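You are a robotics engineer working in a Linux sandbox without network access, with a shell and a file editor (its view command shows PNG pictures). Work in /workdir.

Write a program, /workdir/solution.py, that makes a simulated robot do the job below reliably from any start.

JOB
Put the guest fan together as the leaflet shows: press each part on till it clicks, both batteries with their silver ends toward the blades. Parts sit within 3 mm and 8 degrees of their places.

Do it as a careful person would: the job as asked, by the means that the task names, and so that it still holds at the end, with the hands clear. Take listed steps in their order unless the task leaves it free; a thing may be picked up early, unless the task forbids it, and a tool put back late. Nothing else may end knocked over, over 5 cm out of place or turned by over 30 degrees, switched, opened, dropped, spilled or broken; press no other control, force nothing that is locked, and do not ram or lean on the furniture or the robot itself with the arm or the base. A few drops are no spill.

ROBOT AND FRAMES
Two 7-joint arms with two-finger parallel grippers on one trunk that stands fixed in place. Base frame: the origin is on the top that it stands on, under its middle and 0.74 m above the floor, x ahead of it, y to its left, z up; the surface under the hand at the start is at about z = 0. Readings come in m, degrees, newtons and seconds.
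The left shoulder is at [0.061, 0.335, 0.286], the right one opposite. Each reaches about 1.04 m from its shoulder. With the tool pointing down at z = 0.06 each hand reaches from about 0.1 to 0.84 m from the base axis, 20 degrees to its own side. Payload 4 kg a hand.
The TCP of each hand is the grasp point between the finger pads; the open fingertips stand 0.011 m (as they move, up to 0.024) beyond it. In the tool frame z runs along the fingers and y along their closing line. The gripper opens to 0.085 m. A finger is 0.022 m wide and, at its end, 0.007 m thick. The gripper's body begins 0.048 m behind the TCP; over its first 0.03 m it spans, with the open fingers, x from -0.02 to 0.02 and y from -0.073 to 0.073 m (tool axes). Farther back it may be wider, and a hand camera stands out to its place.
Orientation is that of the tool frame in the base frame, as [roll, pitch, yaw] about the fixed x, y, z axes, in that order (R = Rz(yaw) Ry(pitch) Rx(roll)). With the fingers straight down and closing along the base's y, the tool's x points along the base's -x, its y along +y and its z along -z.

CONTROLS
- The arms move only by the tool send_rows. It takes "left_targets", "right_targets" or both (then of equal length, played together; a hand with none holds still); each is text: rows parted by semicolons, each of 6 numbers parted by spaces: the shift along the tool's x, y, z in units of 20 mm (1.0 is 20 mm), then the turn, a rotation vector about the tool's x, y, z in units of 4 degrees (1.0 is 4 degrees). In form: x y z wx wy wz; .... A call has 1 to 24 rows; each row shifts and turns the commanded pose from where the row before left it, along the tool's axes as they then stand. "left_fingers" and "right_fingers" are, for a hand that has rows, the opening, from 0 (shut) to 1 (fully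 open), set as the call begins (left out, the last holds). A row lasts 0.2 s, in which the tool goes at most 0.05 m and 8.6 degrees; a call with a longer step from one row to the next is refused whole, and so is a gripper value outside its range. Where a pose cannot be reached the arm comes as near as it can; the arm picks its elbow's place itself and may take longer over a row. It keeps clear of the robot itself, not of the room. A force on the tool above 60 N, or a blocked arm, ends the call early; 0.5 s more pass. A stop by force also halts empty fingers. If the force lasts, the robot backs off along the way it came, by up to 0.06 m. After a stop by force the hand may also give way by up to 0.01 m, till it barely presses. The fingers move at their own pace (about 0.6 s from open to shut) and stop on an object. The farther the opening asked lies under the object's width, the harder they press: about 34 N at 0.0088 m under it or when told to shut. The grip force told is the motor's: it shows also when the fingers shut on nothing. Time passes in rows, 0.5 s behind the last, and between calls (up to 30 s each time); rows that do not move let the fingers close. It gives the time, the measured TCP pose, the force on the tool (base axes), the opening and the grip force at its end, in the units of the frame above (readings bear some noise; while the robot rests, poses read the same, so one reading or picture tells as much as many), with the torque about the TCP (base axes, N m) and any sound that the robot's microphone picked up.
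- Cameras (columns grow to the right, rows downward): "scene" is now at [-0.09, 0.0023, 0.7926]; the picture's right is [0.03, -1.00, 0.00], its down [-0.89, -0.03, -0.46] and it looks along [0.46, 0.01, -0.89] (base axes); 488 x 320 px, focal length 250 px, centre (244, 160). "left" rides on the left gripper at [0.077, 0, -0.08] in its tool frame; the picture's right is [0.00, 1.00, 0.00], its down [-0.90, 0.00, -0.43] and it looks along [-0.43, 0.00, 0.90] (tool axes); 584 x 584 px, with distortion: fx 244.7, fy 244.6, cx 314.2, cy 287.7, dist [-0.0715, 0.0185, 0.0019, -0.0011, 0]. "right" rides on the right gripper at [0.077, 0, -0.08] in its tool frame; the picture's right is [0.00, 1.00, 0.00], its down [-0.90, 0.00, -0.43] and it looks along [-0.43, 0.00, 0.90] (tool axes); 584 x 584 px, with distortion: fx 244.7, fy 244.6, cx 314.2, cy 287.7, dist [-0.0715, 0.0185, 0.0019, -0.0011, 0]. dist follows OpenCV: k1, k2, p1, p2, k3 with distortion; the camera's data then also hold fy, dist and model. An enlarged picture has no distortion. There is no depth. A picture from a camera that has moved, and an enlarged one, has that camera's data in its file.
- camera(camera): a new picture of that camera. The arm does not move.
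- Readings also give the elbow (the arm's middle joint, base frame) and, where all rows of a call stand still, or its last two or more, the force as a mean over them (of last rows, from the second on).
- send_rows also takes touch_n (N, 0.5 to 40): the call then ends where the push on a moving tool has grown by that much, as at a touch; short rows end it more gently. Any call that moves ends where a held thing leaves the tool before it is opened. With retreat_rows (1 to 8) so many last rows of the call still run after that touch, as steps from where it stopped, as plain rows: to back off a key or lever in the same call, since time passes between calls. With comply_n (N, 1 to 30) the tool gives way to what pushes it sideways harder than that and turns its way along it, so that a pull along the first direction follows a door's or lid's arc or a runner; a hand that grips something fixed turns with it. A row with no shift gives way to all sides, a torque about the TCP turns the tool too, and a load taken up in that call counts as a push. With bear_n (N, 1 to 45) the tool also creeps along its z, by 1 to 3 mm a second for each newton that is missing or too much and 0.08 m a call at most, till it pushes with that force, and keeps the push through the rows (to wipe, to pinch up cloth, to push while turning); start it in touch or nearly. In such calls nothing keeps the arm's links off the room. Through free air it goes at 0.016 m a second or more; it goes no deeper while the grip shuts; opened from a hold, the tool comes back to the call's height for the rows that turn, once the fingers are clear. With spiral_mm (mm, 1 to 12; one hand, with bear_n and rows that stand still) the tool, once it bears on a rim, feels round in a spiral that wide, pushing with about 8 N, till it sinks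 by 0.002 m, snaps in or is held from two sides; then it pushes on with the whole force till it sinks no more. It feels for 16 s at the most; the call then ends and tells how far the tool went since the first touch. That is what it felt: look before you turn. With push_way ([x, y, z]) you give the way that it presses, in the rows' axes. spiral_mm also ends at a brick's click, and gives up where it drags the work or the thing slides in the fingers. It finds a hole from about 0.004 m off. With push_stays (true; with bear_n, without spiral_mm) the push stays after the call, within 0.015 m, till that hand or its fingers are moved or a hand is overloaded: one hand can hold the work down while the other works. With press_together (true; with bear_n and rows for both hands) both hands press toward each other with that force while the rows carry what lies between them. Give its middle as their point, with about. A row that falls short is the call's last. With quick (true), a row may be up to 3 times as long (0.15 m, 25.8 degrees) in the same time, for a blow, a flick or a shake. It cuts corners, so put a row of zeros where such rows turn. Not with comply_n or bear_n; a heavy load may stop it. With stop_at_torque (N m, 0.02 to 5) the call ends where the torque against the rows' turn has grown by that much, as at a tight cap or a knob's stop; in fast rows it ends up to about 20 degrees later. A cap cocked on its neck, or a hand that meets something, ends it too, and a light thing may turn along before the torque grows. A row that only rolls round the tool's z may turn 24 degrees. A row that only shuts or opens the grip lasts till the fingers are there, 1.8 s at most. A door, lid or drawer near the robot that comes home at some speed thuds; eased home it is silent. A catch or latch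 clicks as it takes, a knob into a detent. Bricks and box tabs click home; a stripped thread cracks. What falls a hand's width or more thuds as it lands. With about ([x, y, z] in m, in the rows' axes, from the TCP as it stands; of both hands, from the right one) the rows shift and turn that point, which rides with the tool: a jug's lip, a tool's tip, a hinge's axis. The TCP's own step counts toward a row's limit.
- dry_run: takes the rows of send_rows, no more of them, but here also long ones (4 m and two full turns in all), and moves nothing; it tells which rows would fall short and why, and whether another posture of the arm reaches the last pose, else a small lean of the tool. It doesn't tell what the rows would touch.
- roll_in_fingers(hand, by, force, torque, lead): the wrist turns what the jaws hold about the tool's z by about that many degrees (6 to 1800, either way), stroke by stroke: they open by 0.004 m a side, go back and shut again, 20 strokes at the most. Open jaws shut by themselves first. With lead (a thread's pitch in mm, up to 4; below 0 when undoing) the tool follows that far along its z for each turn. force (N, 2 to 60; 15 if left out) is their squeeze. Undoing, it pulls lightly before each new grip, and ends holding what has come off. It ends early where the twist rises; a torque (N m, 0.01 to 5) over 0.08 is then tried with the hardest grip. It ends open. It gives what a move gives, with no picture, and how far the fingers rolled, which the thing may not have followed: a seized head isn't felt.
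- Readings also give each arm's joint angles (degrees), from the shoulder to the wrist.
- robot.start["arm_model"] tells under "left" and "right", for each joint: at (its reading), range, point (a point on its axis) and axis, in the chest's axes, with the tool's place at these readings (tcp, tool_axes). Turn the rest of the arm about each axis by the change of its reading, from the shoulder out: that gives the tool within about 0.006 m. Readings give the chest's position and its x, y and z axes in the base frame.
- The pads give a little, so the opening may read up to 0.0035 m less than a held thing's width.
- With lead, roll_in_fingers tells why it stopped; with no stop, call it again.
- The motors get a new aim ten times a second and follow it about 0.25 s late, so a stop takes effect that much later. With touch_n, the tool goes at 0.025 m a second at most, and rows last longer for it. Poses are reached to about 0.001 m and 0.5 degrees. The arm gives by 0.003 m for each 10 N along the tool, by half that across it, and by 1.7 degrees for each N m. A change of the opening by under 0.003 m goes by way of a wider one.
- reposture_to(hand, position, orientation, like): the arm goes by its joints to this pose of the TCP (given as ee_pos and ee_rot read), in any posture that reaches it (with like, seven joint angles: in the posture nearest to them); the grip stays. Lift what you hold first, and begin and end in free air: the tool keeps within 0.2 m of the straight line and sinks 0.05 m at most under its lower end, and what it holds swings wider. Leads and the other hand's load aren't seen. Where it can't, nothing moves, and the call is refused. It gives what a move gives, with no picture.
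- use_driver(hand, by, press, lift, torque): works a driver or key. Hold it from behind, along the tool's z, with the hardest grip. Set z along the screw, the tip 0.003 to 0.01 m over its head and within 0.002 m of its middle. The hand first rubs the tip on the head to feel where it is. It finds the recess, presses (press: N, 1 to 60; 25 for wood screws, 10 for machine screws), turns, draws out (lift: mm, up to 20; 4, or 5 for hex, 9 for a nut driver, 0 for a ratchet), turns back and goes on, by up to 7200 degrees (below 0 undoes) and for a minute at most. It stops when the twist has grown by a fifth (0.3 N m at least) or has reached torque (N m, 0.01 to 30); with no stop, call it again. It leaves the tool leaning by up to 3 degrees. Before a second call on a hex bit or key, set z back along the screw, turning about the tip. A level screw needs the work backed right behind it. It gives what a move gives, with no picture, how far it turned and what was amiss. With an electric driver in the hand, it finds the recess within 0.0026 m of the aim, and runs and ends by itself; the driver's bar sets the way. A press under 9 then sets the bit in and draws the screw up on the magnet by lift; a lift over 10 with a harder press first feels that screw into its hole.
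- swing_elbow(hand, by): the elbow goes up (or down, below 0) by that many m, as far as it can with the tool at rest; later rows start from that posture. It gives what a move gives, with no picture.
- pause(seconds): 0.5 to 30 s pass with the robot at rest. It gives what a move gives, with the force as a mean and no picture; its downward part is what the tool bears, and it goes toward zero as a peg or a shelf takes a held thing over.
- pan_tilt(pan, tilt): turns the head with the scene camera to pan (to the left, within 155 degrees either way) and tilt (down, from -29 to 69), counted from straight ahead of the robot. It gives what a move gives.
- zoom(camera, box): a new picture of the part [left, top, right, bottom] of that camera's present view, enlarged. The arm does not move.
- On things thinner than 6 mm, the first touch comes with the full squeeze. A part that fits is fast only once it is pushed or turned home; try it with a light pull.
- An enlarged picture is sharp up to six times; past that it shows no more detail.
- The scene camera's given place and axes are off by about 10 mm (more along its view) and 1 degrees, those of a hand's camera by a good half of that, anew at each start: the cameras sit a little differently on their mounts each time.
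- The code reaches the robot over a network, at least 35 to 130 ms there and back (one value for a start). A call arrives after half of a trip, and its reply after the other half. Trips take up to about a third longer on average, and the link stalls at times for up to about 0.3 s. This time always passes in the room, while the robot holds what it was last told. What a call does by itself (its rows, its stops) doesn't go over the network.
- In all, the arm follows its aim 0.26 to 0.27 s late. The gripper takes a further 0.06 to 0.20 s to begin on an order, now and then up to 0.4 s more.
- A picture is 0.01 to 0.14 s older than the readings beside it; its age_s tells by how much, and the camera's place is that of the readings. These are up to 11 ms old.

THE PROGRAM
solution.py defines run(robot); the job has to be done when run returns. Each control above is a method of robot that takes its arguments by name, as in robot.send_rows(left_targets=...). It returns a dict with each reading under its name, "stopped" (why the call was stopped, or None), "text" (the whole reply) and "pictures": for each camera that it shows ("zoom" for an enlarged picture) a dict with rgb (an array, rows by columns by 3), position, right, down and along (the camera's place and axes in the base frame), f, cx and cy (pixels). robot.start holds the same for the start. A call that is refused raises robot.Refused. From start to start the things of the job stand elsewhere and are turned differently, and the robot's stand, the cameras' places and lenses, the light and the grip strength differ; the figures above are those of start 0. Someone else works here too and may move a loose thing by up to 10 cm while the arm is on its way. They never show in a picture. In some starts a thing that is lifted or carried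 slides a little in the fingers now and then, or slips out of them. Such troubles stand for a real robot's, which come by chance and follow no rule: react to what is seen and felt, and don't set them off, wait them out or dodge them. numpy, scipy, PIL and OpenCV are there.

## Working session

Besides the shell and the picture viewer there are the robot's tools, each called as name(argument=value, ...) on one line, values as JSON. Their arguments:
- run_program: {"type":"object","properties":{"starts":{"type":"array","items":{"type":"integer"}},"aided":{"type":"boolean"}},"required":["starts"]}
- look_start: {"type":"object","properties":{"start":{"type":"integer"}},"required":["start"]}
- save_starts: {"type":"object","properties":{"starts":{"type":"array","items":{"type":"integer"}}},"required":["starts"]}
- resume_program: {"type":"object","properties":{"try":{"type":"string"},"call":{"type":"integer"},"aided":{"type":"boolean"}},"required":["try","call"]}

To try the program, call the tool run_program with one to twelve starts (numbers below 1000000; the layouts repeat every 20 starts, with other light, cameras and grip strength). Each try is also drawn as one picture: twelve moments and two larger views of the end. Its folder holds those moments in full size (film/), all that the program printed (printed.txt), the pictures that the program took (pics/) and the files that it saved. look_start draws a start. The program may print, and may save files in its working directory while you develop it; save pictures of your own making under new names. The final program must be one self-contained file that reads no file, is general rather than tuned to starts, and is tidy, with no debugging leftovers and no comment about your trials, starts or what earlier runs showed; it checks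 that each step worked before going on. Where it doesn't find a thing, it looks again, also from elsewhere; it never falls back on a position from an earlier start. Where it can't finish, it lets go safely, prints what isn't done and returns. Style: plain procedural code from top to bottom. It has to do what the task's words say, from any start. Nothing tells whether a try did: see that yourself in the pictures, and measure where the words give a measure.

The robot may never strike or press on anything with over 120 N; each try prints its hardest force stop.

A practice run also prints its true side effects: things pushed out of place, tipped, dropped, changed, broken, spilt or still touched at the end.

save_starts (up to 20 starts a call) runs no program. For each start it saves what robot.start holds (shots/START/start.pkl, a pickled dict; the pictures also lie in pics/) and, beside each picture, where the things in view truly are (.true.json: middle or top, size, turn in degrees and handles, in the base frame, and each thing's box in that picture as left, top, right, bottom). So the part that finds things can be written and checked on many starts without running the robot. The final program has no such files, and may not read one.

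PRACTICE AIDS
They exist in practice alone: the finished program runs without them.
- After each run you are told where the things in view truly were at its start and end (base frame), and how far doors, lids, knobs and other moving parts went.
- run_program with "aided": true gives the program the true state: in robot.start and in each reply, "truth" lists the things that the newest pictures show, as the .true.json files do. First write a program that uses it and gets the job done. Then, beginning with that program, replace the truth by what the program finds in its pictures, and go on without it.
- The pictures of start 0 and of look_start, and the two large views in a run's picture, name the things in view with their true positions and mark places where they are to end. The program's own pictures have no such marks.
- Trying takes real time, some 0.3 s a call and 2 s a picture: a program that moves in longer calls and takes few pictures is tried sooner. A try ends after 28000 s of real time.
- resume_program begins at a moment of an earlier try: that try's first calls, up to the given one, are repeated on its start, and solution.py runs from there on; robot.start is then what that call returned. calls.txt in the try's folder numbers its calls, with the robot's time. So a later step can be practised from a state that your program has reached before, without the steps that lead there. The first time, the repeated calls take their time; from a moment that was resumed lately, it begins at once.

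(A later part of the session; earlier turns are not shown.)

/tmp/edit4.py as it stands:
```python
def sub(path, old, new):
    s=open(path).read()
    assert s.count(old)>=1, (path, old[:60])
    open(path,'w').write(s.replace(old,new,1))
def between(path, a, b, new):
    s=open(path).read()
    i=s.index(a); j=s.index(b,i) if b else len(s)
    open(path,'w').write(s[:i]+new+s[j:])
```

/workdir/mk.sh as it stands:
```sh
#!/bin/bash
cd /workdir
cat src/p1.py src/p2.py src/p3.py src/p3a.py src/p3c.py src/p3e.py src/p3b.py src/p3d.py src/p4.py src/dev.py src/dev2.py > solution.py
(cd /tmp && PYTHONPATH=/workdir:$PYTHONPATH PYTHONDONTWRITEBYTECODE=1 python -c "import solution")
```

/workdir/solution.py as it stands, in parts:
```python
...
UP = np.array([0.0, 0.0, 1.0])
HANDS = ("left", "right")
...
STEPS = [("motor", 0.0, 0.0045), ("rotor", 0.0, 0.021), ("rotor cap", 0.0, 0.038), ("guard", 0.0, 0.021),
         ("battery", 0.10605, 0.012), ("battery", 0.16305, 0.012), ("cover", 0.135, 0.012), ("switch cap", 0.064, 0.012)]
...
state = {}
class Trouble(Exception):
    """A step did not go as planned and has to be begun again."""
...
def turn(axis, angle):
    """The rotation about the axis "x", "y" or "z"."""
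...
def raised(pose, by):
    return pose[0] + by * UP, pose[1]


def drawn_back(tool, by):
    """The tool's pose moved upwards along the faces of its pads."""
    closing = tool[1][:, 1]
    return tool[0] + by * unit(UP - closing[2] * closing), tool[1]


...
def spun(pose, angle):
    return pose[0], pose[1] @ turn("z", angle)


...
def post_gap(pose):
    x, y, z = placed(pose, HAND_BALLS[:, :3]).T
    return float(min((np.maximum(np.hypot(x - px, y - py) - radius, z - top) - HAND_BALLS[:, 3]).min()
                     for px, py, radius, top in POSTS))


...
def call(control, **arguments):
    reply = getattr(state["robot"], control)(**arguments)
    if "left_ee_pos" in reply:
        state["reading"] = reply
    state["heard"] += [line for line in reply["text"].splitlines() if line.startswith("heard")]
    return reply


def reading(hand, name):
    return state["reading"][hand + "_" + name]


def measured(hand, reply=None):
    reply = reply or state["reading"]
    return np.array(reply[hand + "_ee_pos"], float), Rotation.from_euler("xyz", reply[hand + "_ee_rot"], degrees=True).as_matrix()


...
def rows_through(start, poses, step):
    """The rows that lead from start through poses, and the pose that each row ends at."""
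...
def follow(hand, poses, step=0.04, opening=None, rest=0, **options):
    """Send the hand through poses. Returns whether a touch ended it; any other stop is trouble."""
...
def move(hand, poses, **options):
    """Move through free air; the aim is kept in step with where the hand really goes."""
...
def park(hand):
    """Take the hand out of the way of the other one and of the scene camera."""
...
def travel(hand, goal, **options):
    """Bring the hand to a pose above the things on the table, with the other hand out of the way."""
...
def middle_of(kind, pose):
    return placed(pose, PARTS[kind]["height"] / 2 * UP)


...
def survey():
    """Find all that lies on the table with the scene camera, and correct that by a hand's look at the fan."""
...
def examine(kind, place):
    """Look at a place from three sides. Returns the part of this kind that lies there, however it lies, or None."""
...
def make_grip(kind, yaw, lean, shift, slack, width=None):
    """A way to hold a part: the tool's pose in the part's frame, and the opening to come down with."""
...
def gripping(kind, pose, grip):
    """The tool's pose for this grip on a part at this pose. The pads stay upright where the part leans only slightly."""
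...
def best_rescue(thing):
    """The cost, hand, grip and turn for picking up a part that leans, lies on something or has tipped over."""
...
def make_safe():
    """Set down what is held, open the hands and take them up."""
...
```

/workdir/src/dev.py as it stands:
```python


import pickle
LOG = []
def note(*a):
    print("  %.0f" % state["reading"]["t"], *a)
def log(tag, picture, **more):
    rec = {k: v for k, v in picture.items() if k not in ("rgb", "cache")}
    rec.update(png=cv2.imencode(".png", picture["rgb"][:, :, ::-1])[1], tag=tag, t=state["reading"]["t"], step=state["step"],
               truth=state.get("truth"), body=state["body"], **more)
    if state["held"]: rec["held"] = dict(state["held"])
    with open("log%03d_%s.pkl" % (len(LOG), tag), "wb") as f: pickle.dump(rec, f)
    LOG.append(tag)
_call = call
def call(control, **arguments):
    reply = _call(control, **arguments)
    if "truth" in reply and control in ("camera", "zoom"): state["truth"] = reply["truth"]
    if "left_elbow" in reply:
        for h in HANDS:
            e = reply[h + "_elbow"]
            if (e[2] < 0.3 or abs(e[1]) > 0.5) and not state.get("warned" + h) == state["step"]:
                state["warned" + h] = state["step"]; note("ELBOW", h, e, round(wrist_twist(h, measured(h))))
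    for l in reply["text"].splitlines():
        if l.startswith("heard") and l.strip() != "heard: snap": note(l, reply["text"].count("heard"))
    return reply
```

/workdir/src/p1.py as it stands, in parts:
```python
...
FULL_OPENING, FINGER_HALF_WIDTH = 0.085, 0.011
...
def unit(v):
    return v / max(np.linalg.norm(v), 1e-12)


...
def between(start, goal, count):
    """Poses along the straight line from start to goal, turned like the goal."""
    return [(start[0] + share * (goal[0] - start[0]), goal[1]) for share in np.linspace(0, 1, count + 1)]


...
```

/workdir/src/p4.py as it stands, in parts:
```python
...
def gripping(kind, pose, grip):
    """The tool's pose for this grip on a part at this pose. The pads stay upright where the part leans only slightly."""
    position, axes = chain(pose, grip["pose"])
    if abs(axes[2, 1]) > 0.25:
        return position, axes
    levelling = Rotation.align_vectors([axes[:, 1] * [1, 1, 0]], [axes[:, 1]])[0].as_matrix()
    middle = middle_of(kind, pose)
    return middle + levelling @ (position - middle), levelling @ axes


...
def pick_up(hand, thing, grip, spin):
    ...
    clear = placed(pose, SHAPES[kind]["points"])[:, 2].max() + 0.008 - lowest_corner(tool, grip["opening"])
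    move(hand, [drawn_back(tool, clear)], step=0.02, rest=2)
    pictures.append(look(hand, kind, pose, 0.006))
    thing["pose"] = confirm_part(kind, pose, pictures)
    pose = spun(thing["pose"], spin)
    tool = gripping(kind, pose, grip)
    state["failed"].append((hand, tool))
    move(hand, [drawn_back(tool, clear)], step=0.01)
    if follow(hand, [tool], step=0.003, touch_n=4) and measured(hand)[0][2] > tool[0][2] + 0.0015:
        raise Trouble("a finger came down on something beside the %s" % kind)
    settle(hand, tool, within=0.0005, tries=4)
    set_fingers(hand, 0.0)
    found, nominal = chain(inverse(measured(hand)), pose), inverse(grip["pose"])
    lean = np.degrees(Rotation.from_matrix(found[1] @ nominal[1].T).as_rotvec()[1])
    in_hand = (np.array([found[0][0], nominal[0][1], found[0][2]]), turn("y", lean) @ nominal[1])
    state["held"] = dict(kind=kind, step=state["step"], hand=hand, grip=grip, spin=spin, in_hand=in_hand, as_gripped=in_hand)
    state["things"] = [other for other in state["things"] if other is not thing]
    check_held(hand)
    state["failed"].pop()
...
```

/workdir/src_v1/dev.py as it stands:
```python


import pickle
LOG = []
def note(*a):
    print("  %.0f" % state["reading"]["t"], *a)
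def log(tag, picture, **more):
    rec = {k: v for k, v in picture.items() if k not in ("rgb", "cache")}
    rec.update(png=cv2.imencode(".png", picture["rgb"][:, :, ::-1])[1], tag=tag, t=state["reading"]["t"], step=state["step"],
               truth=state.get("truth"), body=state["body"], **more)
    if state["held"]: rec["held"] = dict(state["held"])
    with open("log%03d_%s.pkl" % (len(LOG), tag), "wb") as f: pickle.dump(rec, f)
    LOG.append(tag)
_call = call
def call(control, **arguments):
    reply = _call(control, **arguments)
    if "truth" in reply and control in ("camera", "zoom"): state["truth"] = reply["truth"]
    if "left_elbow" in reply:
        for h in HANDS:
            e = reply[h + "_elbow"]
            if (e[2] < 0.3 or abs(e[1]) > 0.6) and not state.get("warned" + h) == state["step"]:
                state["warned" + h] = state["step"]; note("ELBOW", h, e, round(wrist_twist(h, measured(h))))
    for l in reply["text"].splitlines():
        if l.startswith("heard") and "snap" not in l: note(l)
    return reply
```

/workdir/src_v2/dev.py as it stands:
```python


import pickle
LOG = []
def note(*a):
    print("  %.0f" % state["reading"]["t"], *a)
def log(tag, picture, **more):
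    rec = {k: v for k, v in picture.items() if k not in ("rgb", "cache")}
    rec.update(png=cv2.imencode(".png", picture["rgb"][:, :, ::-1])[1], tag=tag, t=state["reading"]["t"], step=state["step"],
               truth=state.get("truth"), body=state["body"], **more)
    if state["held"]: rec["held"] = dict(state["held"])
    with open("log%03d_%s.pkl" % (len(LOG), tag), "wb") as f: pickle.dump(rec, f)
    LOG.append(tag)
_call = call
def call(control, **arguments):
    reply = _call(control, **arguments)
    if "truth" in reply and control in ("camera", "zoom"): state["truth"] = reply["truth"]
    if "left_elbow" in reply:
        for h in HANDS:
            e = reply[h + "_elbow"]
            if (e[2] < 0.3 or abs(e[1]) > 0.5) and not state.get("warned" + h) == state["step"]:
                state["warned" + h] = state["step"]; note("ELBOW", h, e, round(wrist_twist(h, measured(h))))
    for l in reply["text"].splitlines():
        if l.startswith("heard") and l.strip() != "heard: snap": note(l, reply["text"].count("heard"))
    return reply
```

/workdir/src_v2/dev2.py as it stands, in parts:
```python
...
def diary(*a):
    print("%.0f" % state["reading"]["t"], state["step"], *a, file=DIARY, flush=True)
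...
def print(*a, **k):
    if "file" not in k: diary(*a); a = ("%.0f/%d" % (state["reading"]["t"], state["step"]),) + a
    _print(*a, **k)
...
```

run_program(starts=[132,135])

```text
start 132: the program ran to its end; ended at 1155 s after 702 calls; force stops 0; side effects: none; picture: runs/031_start132/film.png
truly, at the start (base frame, m): fan body middle [0.196, 0.035, 0.013], turned 5.0 degrees; fan motor middle [0.197, 0.21, 0.02], turned 64.0 degrees; five-blade rotor middle [0.252, 0.293, 0.016], turned -91.0 degrees; rotor cap middle [0.285, 0.122, 0.006], turned -71.0 degrees; fan guard middle [0.38, 0.273, 0.021], turned -16.0 degrees; blue battery middle [0.343, -0.325, 0.012], turned -159.0 degrees; blue battery middle [0.333, -0.235, 0.012], turned 7.0 degrees; battery cover middle [0.186, -0.328, 0.012], turned 89.0 degrees; switch cap middle [0.275, -0.261, 0.011], turned -170.0 degrees; guest fan leaflet middle [0.581, -0.087, 0.133], turned -89.0 degrees; fan head tray middle [0.319, 0.254, 0.006], turned -91.0 degrees; fan handle tray middle [0.32, -0.318, 0.006], turned -88.0 degrees
truly, at the end (base frame, m): fan body middle [0.196, 0.032, 0.013], turned 5.0 degrees; fan motor middle [0.123, 0.026, 0.019], turned 68.0 degrees; five-blade rotor middle [0.125, 0.023, 0.032], turned -49.0 degrees; rotor cap middle [0.123, 0.026, 0.044], turned 39.0 degrees; fan guard middle [0.124, 0.026, 0.037], turned 79.0 degrees; blue battery middle [0.286, 0.04, 0.019], turned 5.0 degrees; blue battery middle [0.229, 0.035, 0.019], turned 6.0 degrees; battery cover middle [0.241, -0.08, 0.009], turned 0.0 degrees; switch cap middle [0.275, -0.261, 0.011], turned -170.0 degrees
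Trying again: there is no way to grip the cover
Trying again: the left hand does not get to its place
Trying again: the left hand does not get to its place
Trying again: the left hand does not get to its place
Trying again: the left hand does not get to its place
Trying again: the left hand does not get to its place
Trying again: the left hand does not get to its place
Trying again: the left hand does not get to its place
Trying again: there is no way to grip the cover
Trying again: there is no way to grip the cover
Trying again: the cover has slid in the fingers
Trying again: the cover has slid in the fingers
Not fitted: cover, switch cap

start 135: the program ran to its end; ended at 603 s after 433 calls; force stops 0; side effects: none; picture: runs/031_start135/film.png
truly, at the start (base frame, m): fan body middle [0.251, 0.058, 0.013], turned -80.0 degrees; fan motor middle [0.282, 0.266, 0.02], turned 172.0 degrees; five-blade rotor middle [0.249, 0.373, 0.016], turned -89.0 degrees; rotor cap middle [0.276, 0.309, 0.011], turned 86.0 degrees; fan guard middle [0.392, 0.293, 0.021], turned 26.0 degrees; blue battery middle [0.25, -0.238, 0.012], turned -8.0 degrees; blue battery middle [0.137, -0.191, 0.007], turned 77.0 degrees; battery cover middle [0.395, -0.237, 0.014], turned 136.0 degrees; switch cap middle [0.168, -0.32, 0.006], turned -83.0 degrees; fan head tray middle [0.318, 0.337, 0.006], turned -89.0 degrees; guest fan leaflet middle [0.615, 0.047, 0.133], turned -91.0 degrees; fan handle tray middle [0.321, -0.225, 0.006], turned -90.0 degrees
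truly, at the end (base frame, m): fan body middle [0.341, 0.056, 0.013], turned -68.0 degrees; fan motor middle [0.314, 0.123, 0.019], turned -79.0 degrees; five-blade rotor middle [0.316, 0.12, 0.032], turned -62.0 degrees; rotor cap middle [0.314, 0.123, 0.044], turned 168.0 degrees; fan guard middle [0.314, 0.123, 0.037], turned 3.0 degrees; battery cover middle [0.365, -0.002, 0.021], turned 112.0 degrees
Trying again: the left hand does not see the marks on the fan
The fan is put together.
```

```bash
cd /workdir; cat runs/031_start132/calls.txt | awk 'NR>330 && NR<420' | cut -c1-260; cat src/x9.py
```

```text
331 505.5 s send_rows
332 505.6 s zoom
333 519.9 s send_rows
334 522.8 s swing_elbow
335 523.8 s send_rows
336 526.0 s send_rows
337 527.9 s send_rows
338 528.0 s zoom
339 529.0 s send_rows
340 531.6 s send_rows
341 532.9 s send_rows
342 534.7 s send_rows
343 536.2 s send_rows
344 538.0 s send_rows
345 540.5 s send_rows
346 544.7 s reposture_to
347 545.9 s pan_tilt
348 546.0 s camera
349 546.1 s zoom
350 546.2 s zoom
351 546.4 s zoom
352 546.5 s zoom
353 546.6 s zoom
354 546.8 s zoom
355 546.9 s zoom
356 547.0 s zoom
357 547.2 s zoom
358 547.3 s zoom
359 547.4 s zoom
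360 547.6 s zoom
361 555.6 s send_rows
362 560.6 s send_rows
363 560.7 s zoom
364 563.5 s send_rows
365 565.9 s send_rows
366 568.7 s reposture_to
367 571.7 s send_rows
368 575.6 s send_rows
369 577.6 s send_rows
370 577.7 s zoom
371 580.6 s send_rows
372 580.7 s zoom
373 594.9 s send_rows
374 596.4 s send_rows
375 597.4 s send_rows
376 597.5 s zoom
377 598.5 s send_rows
378 599.4 s send_rows
379 600.7 s send_rows
380 602.5 s send_rows
381 603.5 s send_rows
382 604.4 s send_rows
383 605.2 s send_rows
384 609.5 s reposture_to
385 610.6 s pan_tilt
386 610.7 s camera
387 610.8 s zoom
388 611.0 s zoom
389 611.1 s zoom
390 611.2 s zoom
391 611.4 s zoom
392 611.5 s zoom
393 611.6 s zoom
394 611.7 s zoom
395 611.9 s zoom
396 612.0 s zoom
397 612.1 s zoom
398 612.2 s zoom
399 620.4 s send_rows
400 625.5 s send_rows
401 625.6 s zoom
402 628.4 s send_rows
403 630.8 s send_rows
404 633.6 s reposture_to
405 636.8 s send_rows
406 640.8 s send_rows
407 643.0 s send_rows
408 643.1 s zoom
409 646.0 s send_rows
410 646.1 s zoom
411 657.5 s send_rows
412 658.9 s send_rows
413 660.0 s send_rows
414 660.1 s zoom
415 661.1 s send_rows
416 662.1 s send_rows
417 663.4 s send_rows
418 665.2 s send_rows
419 666.0 s send_rows


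def views_of(point, kind):
    hand = pose_over(point, 0.2)[0]
    for spin in (-60, 0, 60):
        choices = []
        for give in (0, 20, -20, 40, -40):
            for lean in (0, 12, -10):
                R = tool_axes(heading(point - SHOULDER[hand]) + 180 + spin + give, lean)
                camera = chain((np.zeros(3), R), camera_in_tool(hand))
                pose = (point - camera[0] - 0.2 * camera[1][:, 2], R)
                choices.append((strain(hand, pose) + abs(give) / 20 + abs(lean) / 10, pose))
        cost, pose = min(choices, key=lambda c: c[0])
        if cost > 12: continue
        travel(hand, pose, opening=FULL_OPENING, rest=2)
        picture = close_up(hand, point[None], 0.085)
        log("fall", picture, kind=kind, point=point, hand=hand, things=list(state["things"]))


def run(robot):
    state.update(robot=robot, reading=robot.start, heard=[], parked=dict.fromkeys(HANDS, False), leaflet=None, body=None,
                 things=[], held=None, failed=[], mistaken=[], last_place=np.zeros(3), step=0, mounts={})
    state["aim"] = {hand: measured(hand) for hand in HANDS}
    rng = np.random.default_rng(int(robot.start["pictures"]["scene"]["rgb"].sum()))
    upto = rng.choice([0, 1, 2, 3, 4, 6], p=[0.25, 0.2, 0.2, 0.1, 0.15, 0.1])
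    lost_track, tries = True, 0
    make_safe(); survey(); lost_track = False
    while state["step"] < upto and tries < 3:
        tries += 1
        try:
            if lost_track:
                make_safe()
                survey()
            fit_part(state["step"], lost_track)
            lost_track = False
        except (Trouble, robot.Refused) as trouble:
            lost_track = True
        if clicked():
            state.update(step=state["step"] + 1, heard=[], failed=[], mistaken=[])
            tries = 0
    todo = [t for t in state["things"] if t["kind"] != "tray"]
    first = STEPS[state["step"]][0]
    todo.sort(key=lambda t: (t["kind"] != first, t["kind"] in ("guard", "cover", "rotor"), rng.random()))
    out = []
    for thing in todo:
        kind = thing["kind"]
        try:
            cost, hand, grip, spin = best_pick(thing, grips_for(kind), [s[0] for s in STEPS].index(kind))
            if cost > 15: continue
            pick_up(hand, thing, grip, spin)
            seat = seat_of([s[0] for s in STEPS].index(kind))[0]
            at = seat * [1, 1, 0] + towards(rng.uniform(0, 360)) * rng.uniform(0.004, 0.03 + np.abs(FOOTPRINTS[kind][:, 0]).max() + 0.02 * (kind in ("motor", "rotor", "rotor cap", "guard")))
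            spin = easiest_spin(hand, (at + 0.03 * UP, np.eye(3)), grip, range(0, 360, 30))[1] + rng.uniform(-20, 20)
            if kind in ("cover", "battery") and rng.random() < 0.6:
                spin = heading(state["body"][1][:, 0]) + easiest_seating(hand, grip, [s[0] for s in STEPS].index(kind))[1] + rng.uniform(-25, 25)
            carry(hand, (at, turn("z", spin)))
            set_fingers(hand, grip["width"] + 0.01)
            state["held"] = None
            lift_to(hand, 0.13)
            call("camera", camera=hand)
            q, t = truth_near(kind, at)
            if t is None:
                park(hand); call("camera", camera="scene"); q, t = truth_near(kind, at)
            if t is None:
                out.append((kind, None)); continue
            c = np.array(t["centre"])
            out.append("%s @%s->%s tilt%d" % (kind, (placed(inverse(state["body"]), at)[:2] * 1e3).round().astype(int).tolist(), (placed(inverse(state["body"]), c) * 1e3).round().astype(int).tolist(), t["tilt"]))
            if np.linalg.norm(c - at) < 0.2:
                views_of(c * [1, 1, 0] + 0.02 * UP + towards(rng.uniform(0, 360)) * rng.uniform(0, 0.02), kind)
        except (Trouble, robot.Refused) as trouble:
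            note("trouble", trouble)
            if state["held"]: let_go(state["held"]["hand"])
            lift_to(hand, 0.13)
    make_safe()
    call("pan_tilt", pan=0, tilt=62)
    patch_from_above("scene", call("camera", camera="scene")["pictures"]["scene"], np.linspace(0.04, 0.65, 4), np.linspace(-0.62, 0.62, 5))
    print("; ".join(map(str, out)))
```

```bash
cd /workdir; cat >> src/dev2.py <<'EOF'
_settle = settle
def settle(hand, pose, **k):
    try:
        return _settle(hand, pose, **k)
    except Trouble:
        diary("unsettled", hand, "off", ((pose[0] - measured(hand)[0]) * 1e3).round(1), "rot", np.degrees(Rotation.from_matrix(pose[1] @ measured(hand)[1].T).as_rotvec()).round(1),
              "F", reading(hand, "wrist_force"), "q", reading(hand, "joint angles"), "post %.0f" % (post_gap(pose) * 1e3), "z", pose[1][:, 2].round(2), "x", pose[1][:, 0].round(2))
        raise
EOF
cat > src/x10.py <<'EOF'


def run(robot):
    state.update(robot=robot, reading=robot.start, heard=[], parked=dict.fromkeys(HANDS, False), leaflet=None, body=None,
                 things=[], hints={}, held=None, failed=[], mistaken=[], last_place=np.zeros(3), step=0, mounts={})
    state["aim"] = {hand: measured(hand) for hand in HANDS}
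    make_safe(); survey()
    thing = examine("cover", np.array([0.188, -0.328, 0.0]))
    cost, hand, grip, spin = best_rescue(thing)
    print(cost, hand, grip["name"], spin)
    pose = thing["pose"]
    for lean in (25, 38, 12):
        for roll in (0, 12, 22):
            grip = make_grip("cover", 0, lean, 0, 0.012)
            tool = gripping("cover", spun(pose, 0), grip)
            middle = middle_of("cover", pose)
            T = turn("y", roll)
            tool = (middle + T @ (tool[0] - middle), T @ tool[1])
            travel(hand, drawn_back(tool, 0.085), opening=grip["opening"], rest=2)
            goal = drawn_back(tool, 0.022)
            rows, _ = rows_through(state["aim"][hand], [tool], 0.02)
            text = "; ".join(" ".join("%.4f" % v for v in row) for row in rows)
            dry = robot.dry_run(**{hand + "_targets": text})["text"]
            follow(hand, [goal], step=0.01, rest=2)
            print(lean, roll, "post %.0f" % (post_gap(tool) * 1e3), ((goal[0] - measured(hand)[0]) * 1e3).round(1), np.degrees(Rotation.from_matrix(goal[1] @ measured(hand)[1].T).as_rotvec()).round(1), reading(hand, "wrist_force"), dry[:200].replace("\n", " "))
            state["aim"][hand] = measured(hand)
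            move(hand, [drawn_back(tool, 0.085)])
    make_safe()
EOF
./mk.sh; cat src/x10.py >> solution.py
```

```text
(no output)
```

run_program(starts=[132], aided=true)

```text
start 132: the program ran to its end; ended at 194 s after 119 calls; force stops 0; side effects: none; picture: runs/032_start132/film.png
truly, at the start (base frame, m): fan body middle [0.196, 0.035, 0.013], turned 5.0 degrees; fan motor middle [0.197, 0.21, 0.02], turned 64.0 degrees; five-blade rotor middle [0.252, 0.293, 0.016], turned -91.0 degrees; rotor cap middle [0.285, 0.122, 0.006], turned -71.0 degrees; fan guard middle [0.38, 0.273, 0.021], turned -16.0 degrees; blue battery middle [0.343, -0.325, 0.012], turned -159.0 degrees; blue battery middle [0.333, -0.235, 0.012], turned 7.0 degrees; battery cover middle [0.186, -0.328, 0.012], turned 89.0 degrees; switch cap middle [0.275, -0.261, 0.011], turned -170.0 degrees; guest fan leaflet middle [0.581, -0.087, 0.133], turned -89.0 degrees; fan head tray middle [0.319, 0.254, 0.006], turned -91.0 degrees; fan handle tray middle [0.32, -0.318, 0.006], turned -88.0 degrees
truly, at the end (base frame, m): fan body middle [0.196, 0.035, 0.013], turned 5.0 degrees; fan motor middle [0.197, 0.21, 0.02], turned 64.0 degrees; five-blade rotor middle [0.252, 0.293, 0.016], turned -91.0 degrees; rotor cap middle [0.285, 0.122, 0.006], turned -71.0 degrees; fan guard middle [0.38, 0.273, 0.021], turned -16.0 degrees; blue battery middle [0.343, -0.325, 0.012], turned -159.0 degrees; blue battery middle [0.333, -0.235, 0.012], turned 7.0 degrees; battery cover middle [0.186, -0.328, 0.012], turned 89.0 degrees; switch cap middle [0.275, -0.261, 0.011], turned -170.0 degrees
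117/0 22.039611306259136 left ('cover', 0, 25, 0, 0.029) 0
133/0 25 0 post 12 [-0.6 -0.3  0.3] [-0.1  0.1 -0.1] [0.8, 0.3, -0.7] every row is in reach
138/0 25 12 post 24 [-1.   0.3 -0.3] [0.3 0.1 0.1] [-0.1, -0.3, 1.2] every row is in reach
148/0 25 22 post 34 [ 0.6  0.8 -0.1] [-0.2  0.1  0. ] [0.1, 0.8, 1.0] every row is in reach
154/0 38 0 post 17 [ 0.1  0.2 -0.8] [0.  0.2 0. ] [-0.1, 0.0, 0.2] every row is in reach
159/0 38 12 post 27 [ 0.3 -1.1 -0.6] [-0.   0.1 -0.2] [0.6, 0.6, 0.2] every row is in reach
164/0 38 22 post 37 [-0.1  0.2  0.4] [-0.  -0.1  0.2] [0.2, 0.1, 0.2] every row is in reach
171/0 12 0 post 7 [-0.3  0.7  0.5] [-0.1 -0.1  0.1] [0.5, -0.1, -0.2] every row is in reach
176/0 12 12 post 20 [-0.2 -0.1  0.5] [0.2 0.3 0.1] [0.4, 0.0, 0.7] every row is in reach
181/0 12 22 post 32 [-0.2  0.9 -1.1] [-0.2 -0.2 -0.2] [0.0, 1.0, 0.0] every row is in reach
```

```bash
cd /workdir; cat > /tmp/e2.py <<'EOF'
exec(open('/tmp/edit4.py').read())
sub('src/p4.py', '''    return middle + levelling @ (position - middle), levelling @ axes
''', '''    return middle + levelling @ (position - middle) + abs(axes[2, 1]) * grip["width"] / 2 * UP, levelling @ axes
''')
sub('src/p4.py', '''    if follow(hand, [tool], step=0.003, touch_n=4) and measured(hand)[0][2] > tool[0][2] + 0.0015:
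        raise Trouble("a finger came down on something beside the %s" % kind)
''', '''    if follow(hand, [tool], step=0.003, touch_n=4):
        short = measured(hand)[0][2] - tool[0][2]
        if short > 0.002:
            raise Trouble("a finger came down on something beside the %s" % kind)
        tool = raised(tool, max(0.0, short) + 0.001)
        move(hand, [tool])
''')
EOF
python /tmp/e2.py; cat > src/x11.py <<'EOF'

STEPS[:] = [STEPS[6]]
EOF
./mk.sh; cat src/x11.py >> solution.py
```

```text
(no output)
```

run_program(starts=[132,152], aided=true)

```text
start 132: the program ran to its end; ended at 792 s after 474 calls; force stops 0; side effects: none; picture: runs/033_start132/film.png
truly, at the start (base frame, m): fan body middle [0.196, 0.035, 0.013], turned 5.0 degrees; fan motor middle [0.197, 0.21, 0.02], turned 64.0 degrees; five-blade rotor middle [0.252, 0.293, 0.016], turned -91.0 degrees; rotor cap middle [0.285, 0.122, 0.006], turned -71.0 degrees; fan guard middle [0.38, 0.273, 0.021], turned -16.0 degrees; blue battery middle [0.343, -0.325, 0.012], turned -159.0 degrees; blue battery middle [0.333, -0.235, 0.012], turned 7.0 degrees; battery cover middle [0.186, -0.328, 0.012], turned 89.0 degrees; switch cap middle [0.275, -0.261, 0.011], turned -170.0 degrees; guest fan leaflet middle [0.581, -0.087, 0.133], turned -89.0 degrees; fan head tray middle [0.319, 0.254, 0.006], turned -91.0 degrees; fan handle tray middle [0.32, -0.318, 0.006], turned -88.0 degrees
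truly, at the end (base frame, m): fan body middle [0.196, 0.035, 0.013], turned 5.0 degrees; fan motor middle [0.197, 0.21, 0.02], turned 64.0 degrees; five-blade rotor middle [0.252, 0.293, 0.016], turned -91.0 degrees; rotor cap middle [0.285, 0.122, 0.006], turned -71.0 degrees; fan guard middle [0.38, 0.273, 0.021], turned -16.0 degrees; blue battery middle [0.343, -0.325, 0.012], turned -159.0 degrees; blue battery middle [0.333, -0.235, 0.012], turned 7.0 degrees; battery cover middle [0.186, -0.328, 0.012], turned 89.0 degrees; switch cap middle [0.275, -0.261, 0.011], turned -170.0 degrees
137/0 Trying again: the left hand does not get to its place
203/0 Trying again: the left hand does not get to its place
265/0 Trying again: the left hand does not get to its place
331/0 Trying again: the left hand does not get to its place
394/0 Trying again: the left hand does not get to its place
457/0 Trying again: the left hand does not get to its place
504/0 Trying again: there is no way to grip the cover
571/0 Trying again: the left hand does not get to its place
615/0 Trying again: there is no way to grip the cover
668/0 Trying again: there is no way to grip the cover
720/0 Trying again: there is no way to grip the cover
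775/0 Trying again: there is no way to grip the cover
792/0 Not fitted: cover

start 152: the program ran to its end; ended at 802 s after 507 calls; force stops 0; side effects: none; picture: runs/033_start152/film.png
truly, at the start (base frame, m): fan body middle [0.196, 0.035, 0.013], turned 5.0 degrees; fan motor middle [0.197, 0.21, 0.02], turned 64.0 degrees; five-blade rotor middle [0.252, 0.293, 0.016], turned -91.0 degrees; rotor cap middle [0.285, 0.122, 0.006], turned -71.0 degrees; fan guard middle [0.38, 0.273, 0.021], turned -16.0 degrees; blue battery middle [0.343, -0.325, 0.012], turned -159.0 degrees; blue battery middle [0.333, -0.235, 0.012], turned 7.0 degrees; battery cover middle [0.186, -0.328, 0.012], turned 89.0 degrees; switch cap middle [0.275, -0.261, 0.011], turned -170.0 degrees; guest fan leaflet middle [0.581, -0.087, 0.133], turned -89.0 degrees; fan head tray middle [0.319, 0.254, 0.006], turned -91.0 degrees; fan handle tray middle [0.32, -0.318, 0.006], turned -88.0 degrees
truly, at the end (base frame, m): fan body middle [0.196, 0.035, 0.013], turned 5.0 degrees; fan motor middle [0.197, 0.21, 0.02], turned 64.0 degrees; five-blade rotor middle [0.252, 0.293, 0.016], turned -91.0 degrees; rotor cap middle [0.285, 0.122, 0.006], turned -71.0 degrees; fan guard middle [0.38, 0.273, 0.021], turned -16.0 degrees; blue battery middle [0.343, -0.325, 0.012], turned -159.0 degrees; blue battery middle [0.333, -0.235, 0.012], turned 7.0 degrees; battery cover middle [0.186, -0.328, 0.012], turned 89.0 degrees; switch cap middle [0.275, -0.261, 0.011], turned -170.0 degrees
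137/0 Trying again: the left hand does not get to its place
196/0 Trying again: the left hand does not get to its place
255/0 Trying again: the left hand does not get to its place
315/0 Trying again: the left hand does not get to its place
373/0 Trying again: the left hand does not get to its place
436/0 Trying again: the left hand does not get to its place
501/0 Trying again: the left hand does not get to its place
565/0 Trying again: the left hand does not get to its place
610/0 Trying again: there is no way to grip the cover
679/0 Trying again: the left hand does not get to its place
743/0 Trying again: the left hand does not get to its place
784/0 Trying again: there is no way to grip the cover
802/0 Not fitted: cover
```

```bash
cd /workdir; grep -v "found\|swing\|survey\|fit body" runs/033_start132/diary.txt | cut -c1-260 | head -30
```

```text
118 0 fit fallen cover [0.86] [ 187.4 -328.5    2.1] yaw89.2 tilt11.1 
118 0 plan cover 20.8 left (0, 25, 0, 0.029) 0 stopover
134 0 fit cover [0.88] [ 187.7 -328.6    2.3] yaw89.2 tilt11.1 T[-1.7  0.6 -2.3] yaw-0 tilt11
137 0 unsettled left off [  2.7  -5.4 -11. ] rot [0.7 0.7 2.7] F [-0.4, -0.7, 0.3] q [57.8, 54.1, -31.3, 88.8, 47.5, 22.3, -19.7] post 12 z [-0.01 -0.42 -0.91] x [-0.01 -0.91  0.42]
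137 0 Trying again: the left hand does not get to its place
184 0 fit fallen cover [0.82] [ 188.3 -328.3    4.2] yaw89.1 tilt11.6 
184 0 plan cover 27.4 left (0, 25, 0, 0.029) 0 stopover
199 0 fit cover [0.83] [ 187.6 -328.7    4. ] yaw89.1 tilt11.6 T[-1.6  0.7 -4. ] yaw-0 tilt11
203 0 unsettled left off [  2.   -5.  -10.6] rot [0.7 0.4 2.3] F [0.0, -0.3, 0.3] q [57.5, 54.2, -31.7, 88.5, 47.0, 22.8, -19.5] post 12 z [-0.01 -0.42 -0.91] x [-0.01 -0.91  0.42]
203 0 Trying again: the left hand does not get to its place
251 0 fit fallen cover [0.81] [ 188.4 -328.2    4.3] yaw89.1 tilt11.8 
251 0 plan cover 27.5 left (0, 0, 0, 0.029) 0 stopover
263 0 fit cover [0.77] [ 187.8 -328.7    4.2] yaw89.1 tilt11.8 T[-1.8  0.7 -4.2] yaw-0 tilt11
265 0 unsettled left off [   5.2  -23.1 -101.2] rot [ 0.2  0.7 -8.2] F [0.3, 0.1, -0.7] q [67.2, 58.9, -35.5, 49.7, 31.1, 78.6, -11.5] post 5 z [ 0.  0. -1.] x [-0.02 -1.   -0.  ]
265 0 Trying again: the left hand does not get to its place
311 0 fit fallen cover [0.81] [ 188.3 -328.5    4.1] yaw89.2 tilt11.7 
311 0 plan cover 32.7 left (0, 25, 0, 0.029) 0 stopover
327 0 fit cover [0.8] [ 187.7 -328.3    3.9] yaw89.2 tilt11.7 T[-1.7  0.3 -3.9] yaw-0 tilt11
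331 0 unsettled left off [  3.5  -5.5 -14.4] rot [0.9 0.6 3. ] F [-0.2, 0.0, 0.2] q [82.3, 48.8, 11.0, 90.3, -44.4, 21.8, 56.0] post 12 z [-0.01 -0.42 -0.91] x [-0.01 -0.91  0.42]
331 0 Trying again: the left hand does not get to its place
379 0 fit fallen cover [0.84] [ 188.1 -328.4    2.9] yaw89.2 tilt11.3 
379 0 plan cover 38.2 left (0, 0, 0, 0.029) 0 stopover
392 0 fit cover [0.82] [ 187.7 -328.4    2.8] yaw89.2 tilt11.3 T[-1.7  0.4 -2.8] yaw-0 tilt11
394 0 unsettled left off [   5.4  -21.9 -102.3] rot [ 0.6  0.7 -7.6] F [0.2, 0.5, 0.2] q [67.0, 58.6, -35.6, 50.6, 31.3, 77.6, -11.3] post 5 z [-0. -0. -1.] x [-0.01 -1.    0.  ]
394 0 Trying again: the left hand does not get to its place
439 0 fit fallen cover [0.8] [ 188.1 -328.2    3. ] yaw89.2 tilt11.5 
439 0 plan cover 38.7 left (0, 25, 0, 0.029) 0 stopover
454 0 fit cover [0.86] [ 187.5 -328.6    3. ] yaw89.2 tilt11.5 T[-1.5  0.6 -3. ] yaw-0 tilt11
457 0 unsettled left off [  2.3  -5.6 -12.2] rot [0.7 0.5 2.5] F [0.3, -0.6, 0.0] q [57.4, 54.1, -32.0, 88.8, 47.9, 23.0, -20.1] post 12 z [-0.01 -0.42 -0.91] x [-0.01 -0.91  0.42]
457 0 Trying again: the left hand does not get to its place
```

```bash
cd /workdir; cat > src/x10.py <<'EOF'


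def run(robot):
    state.update(robot=robot, reading=robot.start, heard=[], parked=dict.fromkeys(HANDS, False), leaflet=None, body=None,
                 things=[], hints={}, held=None, failed=[], mistaken=[], last_place=np.zeros(3), step=0, mounts={})
    state["aim"] = {hand: measured(hand) for hand in HANDS}
    park("right"); park("left")
    hand = "left"
    pose = (np.array([0.1877, -0.3286, 0.0025]), turn("z", 89.2) @ turn("x", -11.1))
    state["body"] = (np.array([0.124, 0.028, 0]), turn("z", 5))
    shown = 0
    for lean, along, slack, roll in ((25, 0, 0.012, 0), (25, 0, 0.005, 0), (38, 0, 0.012, 0), (38, 0.03, 0.012, 0), (25, 0.03, 0.012, 0), (25, 0.045, 0.012, 0), (12, 0.045, 0.012, 0), (25, 0, 0.012, 7), (12, 0, 0.012, 0), (0, 0, 0.012, 0)):
        grip = make_grip("cover", 0, lean, 0, slack)
        tool = gripping("cover", spun(pose, 0), grip)
        middle = middle_of("cover", pose)
        T = turn("y", roll)
        tool = (middle + T @ (tool[0] - middle) + [0, along, 0.001], T @ tool[1])
        travel(hand, drawn_back(tool, 0.085), opening=grip["opening"], rest=2)
        rows, _ = rows_through(state["aim"][hand], [tool], 0.01)
        text = "; ".join(" ".join("%.4f" % v for v in row) for row in rows)
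        dry = robot.dry_run(**{hand + "_targets": text})["text"]
        move(hand, [drawn_back(tool, 0.022)], step=0.02, rest=2)
        touched = follow(hand, [tool], step=0.003, touch_n=4)
        off = ((tool[0] - measured(hand)[0]) * 1e3).round(1)
        print(lean, along, slack, roll, "post %.0f" % (post_gap(tool) * 1e3), touched, off, np.degrees(Rotation.from_matrix(tool[1] @ measured(hand)[1].T).as_rotvec()).round(1), dry[:260].replace("\n", " "))
        if np.linalg.norm(off) > 4 and shown < 2:
            shown += 1
            print(state["reading"]["text"][:330])
            call("pan_tilt", pan=-60, tilt=60); call("zoom", camera="scene", box=[150, 60, 350, 260])
        state["aim"][hand] = measured(hand)
        move(hand, [drawn_back(tool, 0.11)])
    make_safe()
EOF
./mk.sh; cat src/x10.py >> solution.py
```

```text
(no output)
```

run_program(starts=[132], aided=true)

```text
start 132: the program ran to its end; ended at 109 s after 61 calls; force stops 0; side effects: none; picture: runs/034_start132/film.png
truly, at the start (base frame, m): fan body middle [0.196, 0.035, 0.013], turned 5.0 degrees; fan motor middle [0.197, 0.21, 0.02], turned 64.0 degrees; five-blade rotor middle [0.252, 0.293, 0.016], turned -91.0 degrees; rotor cap middle [0.285, 0.122, 0.006], turned -71.0 degrees; fan guard middle [0.38, 0.273, 0.021], turned -16.0 degrees; blue battery middle [0.343, -0.325, 0.012], turned -159.0 degrees; blue battery middle [0.333, -0.235, 0.012], turned 7.0 degrees; battery cover middle [0.186, -0.328, 0.012], turned 89.0 degrees; switch cap middle [0.275, -0.261, 0.011], turned -170.0 degrees; guest fan leaflet middle [0.581, -0.087, 0.133], turned -89.0 degrees; fan head tray middle [0.319, 0.254, 0.006], turned -91.0 degrees; fan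 handle tray middle [0.32, -0.318, 0.006], turned -88.0 degrees
truly, at the end (base frame, m): fan body middle [0.196, 0.035, 0.013], turned 5.0 degrees; fan motor middle [0.197, 0.21, 0.02], turned 64.0 degrees; five-blade rotor middle [0.252, 0.293, 0.016], turned -91.0 degrees; rotor cap middle [0.285, 0.122, 0.006], turned -71.0 degrees; fan guard middle [0.38, 0.273, 0.021], turned -16.0 degrees; blue battery middle [0.343, -0.325, 0.012], turned -159.0 degrees; blue battery middle [0.333, -0.235, 0.012], turned 7.0 degrees; battery cover middle [0.186, -0.328, 0.012], turned 89.0 degrees; switch cap middle [0.275, -0.261, 0.011], turned -170.0 degrees
35/0 25 0 0.012 0 post 12 False [ 2.4 -0.1 -0.7] [ 0.1 -0.   0.1] every row is in reach
42/0 25 0 0.005 0 post 12 False [ 0.3  0.6 -0.8] [-0.2  0.1  0.1] every row is in reach
49/0 38 0 0.012 0 post 17 False [-0.2  1.1  0.8] [-0.  -0.2 -0. ] every row is in reach
58/0 38 0.03 0.012 0 post 34 False [ 0.5 -0.4  0.1] [ 0.   0.2 -0. ] every row is in reach
65/0 25 0.03 0.012 0 post 27 False [ 0.6 -1.3  0.1] [0.  0.1 0.1] every row is in reach
72/0 25 0.045 0.012 0 post 36 False [-0.7 -0.1 -0.4] [-0.1 -0.1 -0.1] every row is in reach
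79/0 12 0.045 0.012 0 post 21 False [ 1.2 -0.1  0.8] [ 0.1 -0.1 -0.1] every row is in reach
86/0 25 0 0.012 7 post 19 False [0.4 0.4 0.2] [ 0.2 -0.2  0.3] every row is in reach
92/0 12 0 0.012 0 post 8 False [-0.2  0.3  0.1] [-0.3 -0.1 -0.3] every row is in reach
97/0 0 0 0.012 0 post 5 False [  1.7  -2.6 -95.4] [5.4 0.1 0.3] left hand would fall short: row 1, 2, 3, 4, 5, 6, 7, 8, 9 (row 1: the arm would meet the robot's body; short by 0.01 m and 0.0 degrees; another posture of the arm reaches the last pose)
97/0 t: 96.9
left_ee_pos: [0.1843, -0.326, 0.1311]
left_ee_rot: [-179.8, -5.4, -91.1]
left_wrist_force: [-0.3, -0.2, 0.7]
left_torque: [-0.02, 0.0, -0.01]
left_gripper_width: 0.0409
left_finger_force: 0.0
left_joint angles: [64.9, 58.9, -38.1, 52.9, 33.5, 71.6, -4.4]
left_elbow: [0.2165, 0.0078, 0.5051]
left hand out of reach, approa
```

```bash
cd /workdir; python - <<'EOF'
exec(open('/tmp/edit4.py').read())
sub('src/dev.py','''        if l.startswith("heard") and''','''        if "reach" in l or "short" in l or "commanded" in l: note("TEXT", control, l[:420], [(measured(h)[0] * 1e3).round().tolist() for h in HANDS])
        if l.startswith("heard") and''')
EOF
cat > src/x11.py <<'EOF'

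STEPS[:] = [STEPS[6]]
_fit_part = fit_part
def fit_part(step, careful):
    state["n"] = state.get("n", 0) + 1
    if state["n"] > 3: state["step"] = 1; return
    _fit_part(step, careful)
EOF
./mk.sh; cat src/x11.py >> solution.py; grep -rh "out of reach" runs/*/printed.txt | cut -c1-400 | head -5
```

```text
left hand out of reach, approa
```

run_program(starts=[132], aided=true)

```text
start 132: the program ran to its end; ended at 314 s after 184 calls; force stops 0; side effects: none; picture: runs/035_start132/film.png
truly, at the start (base frame, m): fan body middle [0.196, 0.035, 0.013], turned 5.0 degrees; fan motor middle [0.197, 0.21, 0.02], turned 64.0 degrees; five-blade rotor middle [0.252, 0.293, 0.016], turned -91.0 degrees; rotor cap middle [0.285, 0.122, 0.006], turned -71.0 degrees; fan guard middle [0.38, 0.273, 0.021], turned -16.0 degrees; blue battery middle [0.343, -0.325, 0.012], turned -159.0 degrees; blue battery middle [0.333, -0.235, 0.012], turned 7.0 degrees; battery cover middle [0.186, -0.328, 0.012], turned 89.0 degrees; switch cap middle [0.275, -0.261, 0.011], turned -170.0 degrees; guest fan leaflet middle [0.581, -0.087, 0.133], turned -89.0 degrees; fan head tray middle [0.319, 0.254, 0.006], turned -91.0 degrees; fan handle tray middle [0.32, -0.318, 0.006], turned -88.0 degrees
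truly, at the end (base frame, m): fan body middle [0.196, 0.035, 0.013], turned 5.0 degrees; fan motor middle [0.197, 0.21, 0.02], turned 64.0 degrees; five-blade rotor middle [0.252, 0.293, 0.016], turned -91.0 degrees; rotor cap middle [0.285, 0.122, 0.006], turned -71.0 degrees; fan guard middle [0.38, 0.273, 0.021], turned -16.0 degrees; blue battery middle [0.343, -0.325, 0.012], turned -159.0 degrees; blue battery middle [0.333, -0.235, 0.012], turned 7.0 degrees; battery cover middle [0.186, -0.328, 0.012], turned 89.0 degrees; switch cap middle [0.275, -0.261, 0.011], turned -170.0 degrees
142/0 Trying again: the left hand does not get to its place
215/0 Trying again: the left hand does not get to its place
278/0 Trying again: the left hand does not get to its place
314/1 The fan is put together.
```

```bash
cd /workdir; grep -v "found\|survey\|fit body" runs/035_start132/diary.txt | cut -c1-560 | head -24
```

```text
48 0 swing left [0.3328 0.3945 0.5987] 0.2
51 0 TEXT swing_elbow left hand out of reach, approached as far as the arm can: row 1 [[268.0, 80.0, 95.0], [490.0, -410.0, 507.0]]
79 0 swing right [ 0.3668 -0.3261  0.5763] 0.2
83 0 TEXT swing_elbow right hand out of reach, approached as far as the arm can: row 1 [[489.0, 411.0, 507.0], [274.0, 6.0, 95.0]]
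114 0 TEXT send_rows left hand out of reach, approached as far as the arm can: row 7 (row 7: the arm would meet the other arm; short by 0.007 m and 1.0 degrees) [[175.0, -260.0, 228.0], [490.0, -410.0, 507.0]]
118 0 fit fallen cover [0.84] [ 188.  -328.4    3. ] yaw89.2 tilt11.4 
118 0 plan cover 21.9 left (0, 25, 0, 0.029) 0 stopover
138 0 fit cover [0.85] [ 187.7 -328.6    2.9] yaw89.2 tilt11.4 T[-1.7  0.6 -2.9] yaw-0 tilt11
142 0 unsettled left off [  2.3  -5.7 -11.6] rot [0.5 0.4 2.7] F [-0.1, -0.5, 0.6] q [57.1, 54.3, -32.4, 88.8, 48.3, 22.9, -20.2] post 12 z [-0.01 -0.42 -0.91] x [-0.01 -0.91  0.42]
142 0 Trying again: the left hand does not get to its place
190 0 TEXT send_rows left hand out of reach, approached as far as the arm can: row 8 (row 8: the arm would meet the other arm; short by 0.023 m and 5.0 degrees) [[177.0, -265.0, 224.0], [489.0, -410.0, 507.0]]
193 0 fit fallen cover [0.86] [ 188.  -328.4    2.6] yaw89.2 tilt11.3 
193 0 plan cover 33.8 left (0, 0, 0, 0.029) 0 stopover
212 0 TEXT send_rows left hand out of reach, approached as far as the arm can: row 4 (row 4: the arm would meet the other arm; short by 0.003 m and 7.0 degrees) [[181.0, -305.0, 156.0], [489.0, -410.0, 507.0]]
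213 0 TEXT send_rows left hand out of reach, approached as far as the arm can: row 2 (row 2: the arm would meet the robot's body; short by 0.018 m and 0.0 degrees) [[182.0, -307.0, 137.0], [489.0, -410.0, 507.0]]
213 0 fit cover [0.82] [ 187.9 -328.7    2.6] yaw89.2 tilt11.3 T[-1.9  0.7 -2.6] yaw-0 tilt11
214 0 TEXT send_rows left hand out of reach, approached as far as the arm can: row 1 (row 1: the arm would meet the robot's body; short by 0.009 m and 1.0 degrees) [[182.0, -306.0, 137.0], [489.0, -410.0, 507.0]]
215 0 TEXT send_rows left hand out of reach, approached as far as the arm can: row 2 (row 2: the arm would meet the robot's body; short by 0.003 m and 0.0 degrees) [[182.0, -307.0, 136.0], [489.0, -410.0, 507.0]]
215 0 unsettled left off [   3.8  -21.3 -100.6] rot [ 0.4  0.7 -6.4] F [-0.1, 0.1, -1.1] q [65.4, 60.1, -41.0, 50.3, 36.2, 78.9, -12.1] post 5 z [-0. -0. -1.] x [-0.01 -1.    0.  ]
215 0 Trying again: the left hand does not get to its place
219 0 TEXT send_rows left hand out of reach, approached as far as the arm can: row 2 (row 2: the arm would meet the other arm; short by 0.016 m and 0.0 degrees) [[182.0, -307.0, 163.0], [489.0, -410.0, 507.0]]
220 0 TEXT send_rows left hand out of reach, approached as far as the arm can: row 1 (row 1: the arm would meet the other arm; short by 0.022 m and 2.0 degrees) [[182.0, -307.0, 163.0], [489.0, -410.0, 507.0]]
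221 0 TEXT send_rows left hand out of reach, approached as far as the arm can: row 1 (row 1: the arm would meet the other arm; short by 0.019 m and 0.0 degrees) [[182.0, -307.0, 163.0], [489.0, -410.0, 507.0]]
257 0 TEXT send_rows left hand out of reach, approached as far as the arm can: row 7 (row 7: the arm would meet the other arm; short by 0.022 m and 4.0 degrees) [[173.0, -253.0, 240.0], [490.0, -410.0, 508.0]]
```

```bash
cd /workdir; cat > /tmp/e3.py <<'EOF'
exec(open('/tmp/edit4.py').read())
between('src/p1.py','def follow(','def move(','''def follow(hand, poses, step=0.04, opening=None, rest=0, again=True, **options):
    """Send the hand through poses. Returns whether a touch ended it; any other stop is trouble."""
    rows, ends = rows_through(state["aim"][hand], poses, step)
    rows, ends = rows + [np.zeros(6)] * rest, ends + ends[-1:] * rest
    if opening is not None:
        options[hand + "_fingers"] = float(np.clip(opening / FULL_OPENING, 0, 1))
    state["parked"][hand], fell_short = False, False
    for first in range(0, len(rows), 24):
        before = state["aim"][hand][0]
        text = "; ".join(" ".join("%.4f" % v for v in row) for row in rows[first:first + 24])
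        reply = call("send_rows", **{hand + "_targets": text}, **options)
        p, R = state["aim"][hand] = ends[first:first + 24][-1]
        fell_short |= "out of reach" in reply["text"]
        if reply["stopped"] and "as was asked" in reply["stopped"]:
            way = unit(p - before)
            state["aim"][hand] = measured(hand) if fell_short else (before + way * ((measured(hand)[0] - before) @ way), R)
            return True
        if reply["stopped"]:
            state["aim"][hand] = measured(hand)
            raise Trouble(reply["stopped"])
    if fell_short:
        state["aim"][hand] = measured(hand)
    return fell_short and again and follow(hand, poses[-1:], step, rest=rest, again=False, **options)


''')
EOF
python /tmp/e3.py; cat > src/x11.py <<'EOF'

STEPS[:] = [STEPS[6]]
_fit_part = fit_part
def fit_part(step, careful):
    state["n"] = state.get("n", 0) + 1
    if state["n"] > 5: print("GIVING UP"); state["step"] = 1; return
    _fit_part(step, careful)
EOF
./mk.sh; cat src/x11.py >> solution.py
```

```text
(no output)
```

run_program(starts=[132], aided=true)

```text
start 132: the program ran to its end; ended at 266 s after 160 calls; force stops 0; side effects: none; picture: runs/036_start132/film.png
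truly, at the start (base frame, m): fan body middle [0.196, 0.035, 0.013], turned 5.0 degrees; fan motor middle [0.197, 0.21, 0.02], turned 64.0 degrees; five-blade rotor middle [0.252, 0.293, 0.016], turned -91.0 degrees; rotor cap middle [0.285, 0.122, 0.006], turned -71.0 degrees; fan guard middle [0.38, 0.273, 0.021], turned -16.0 degrees; blue battery middle [0.343, -0.325, 0.012], turned -159.0 degrees; blue battery middle [0.333, -0.235, 0.012], turned 7.0 degrees; battery cover middle [0.186, -0.328, 0.012], turned 89.0 degrees; switch cap middle [0.275, -0.261, 0.011], turned -170.0 degrees; guest fan leaflet middle [0.581, -0.087, 0.133], turned -89.0 degrees; fan head tray middle [0.319, 0.254, 0.006], turned -91.0 degrees; fan handle tray middle [0.32, -0.318, 0.006], turned -88.0 degrees
truly, at the end (base frame, m): fan body middle [0.197, 0.034, 0.013], turned 4.0 degrees; fan motor middle [0.197, 0.21, 0.02], turned 64.0 degrees; five-blade rotor middle [0.252, 0.293, 0.016], turned -91.0 degrees; rotor cap middle [0.285, 0.122, 0.006], turned -71.0 degrees; fan guard middle [0.38, 0.273, 0.021], turned -16.0 degrees; blue battery middle [0.343, -0.325, 0.012], turned -159.0 degrees; blue battery middle [0.333, -0.235, 0.012], turned 7.0 degrees; battery cover middle [0.259, 0.039, 0.021], turned -175.0 degrees; switch cap middle [0.275, -0.261, 0.011], turned -170.0 degrees
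266/1 The fan is put together.
```

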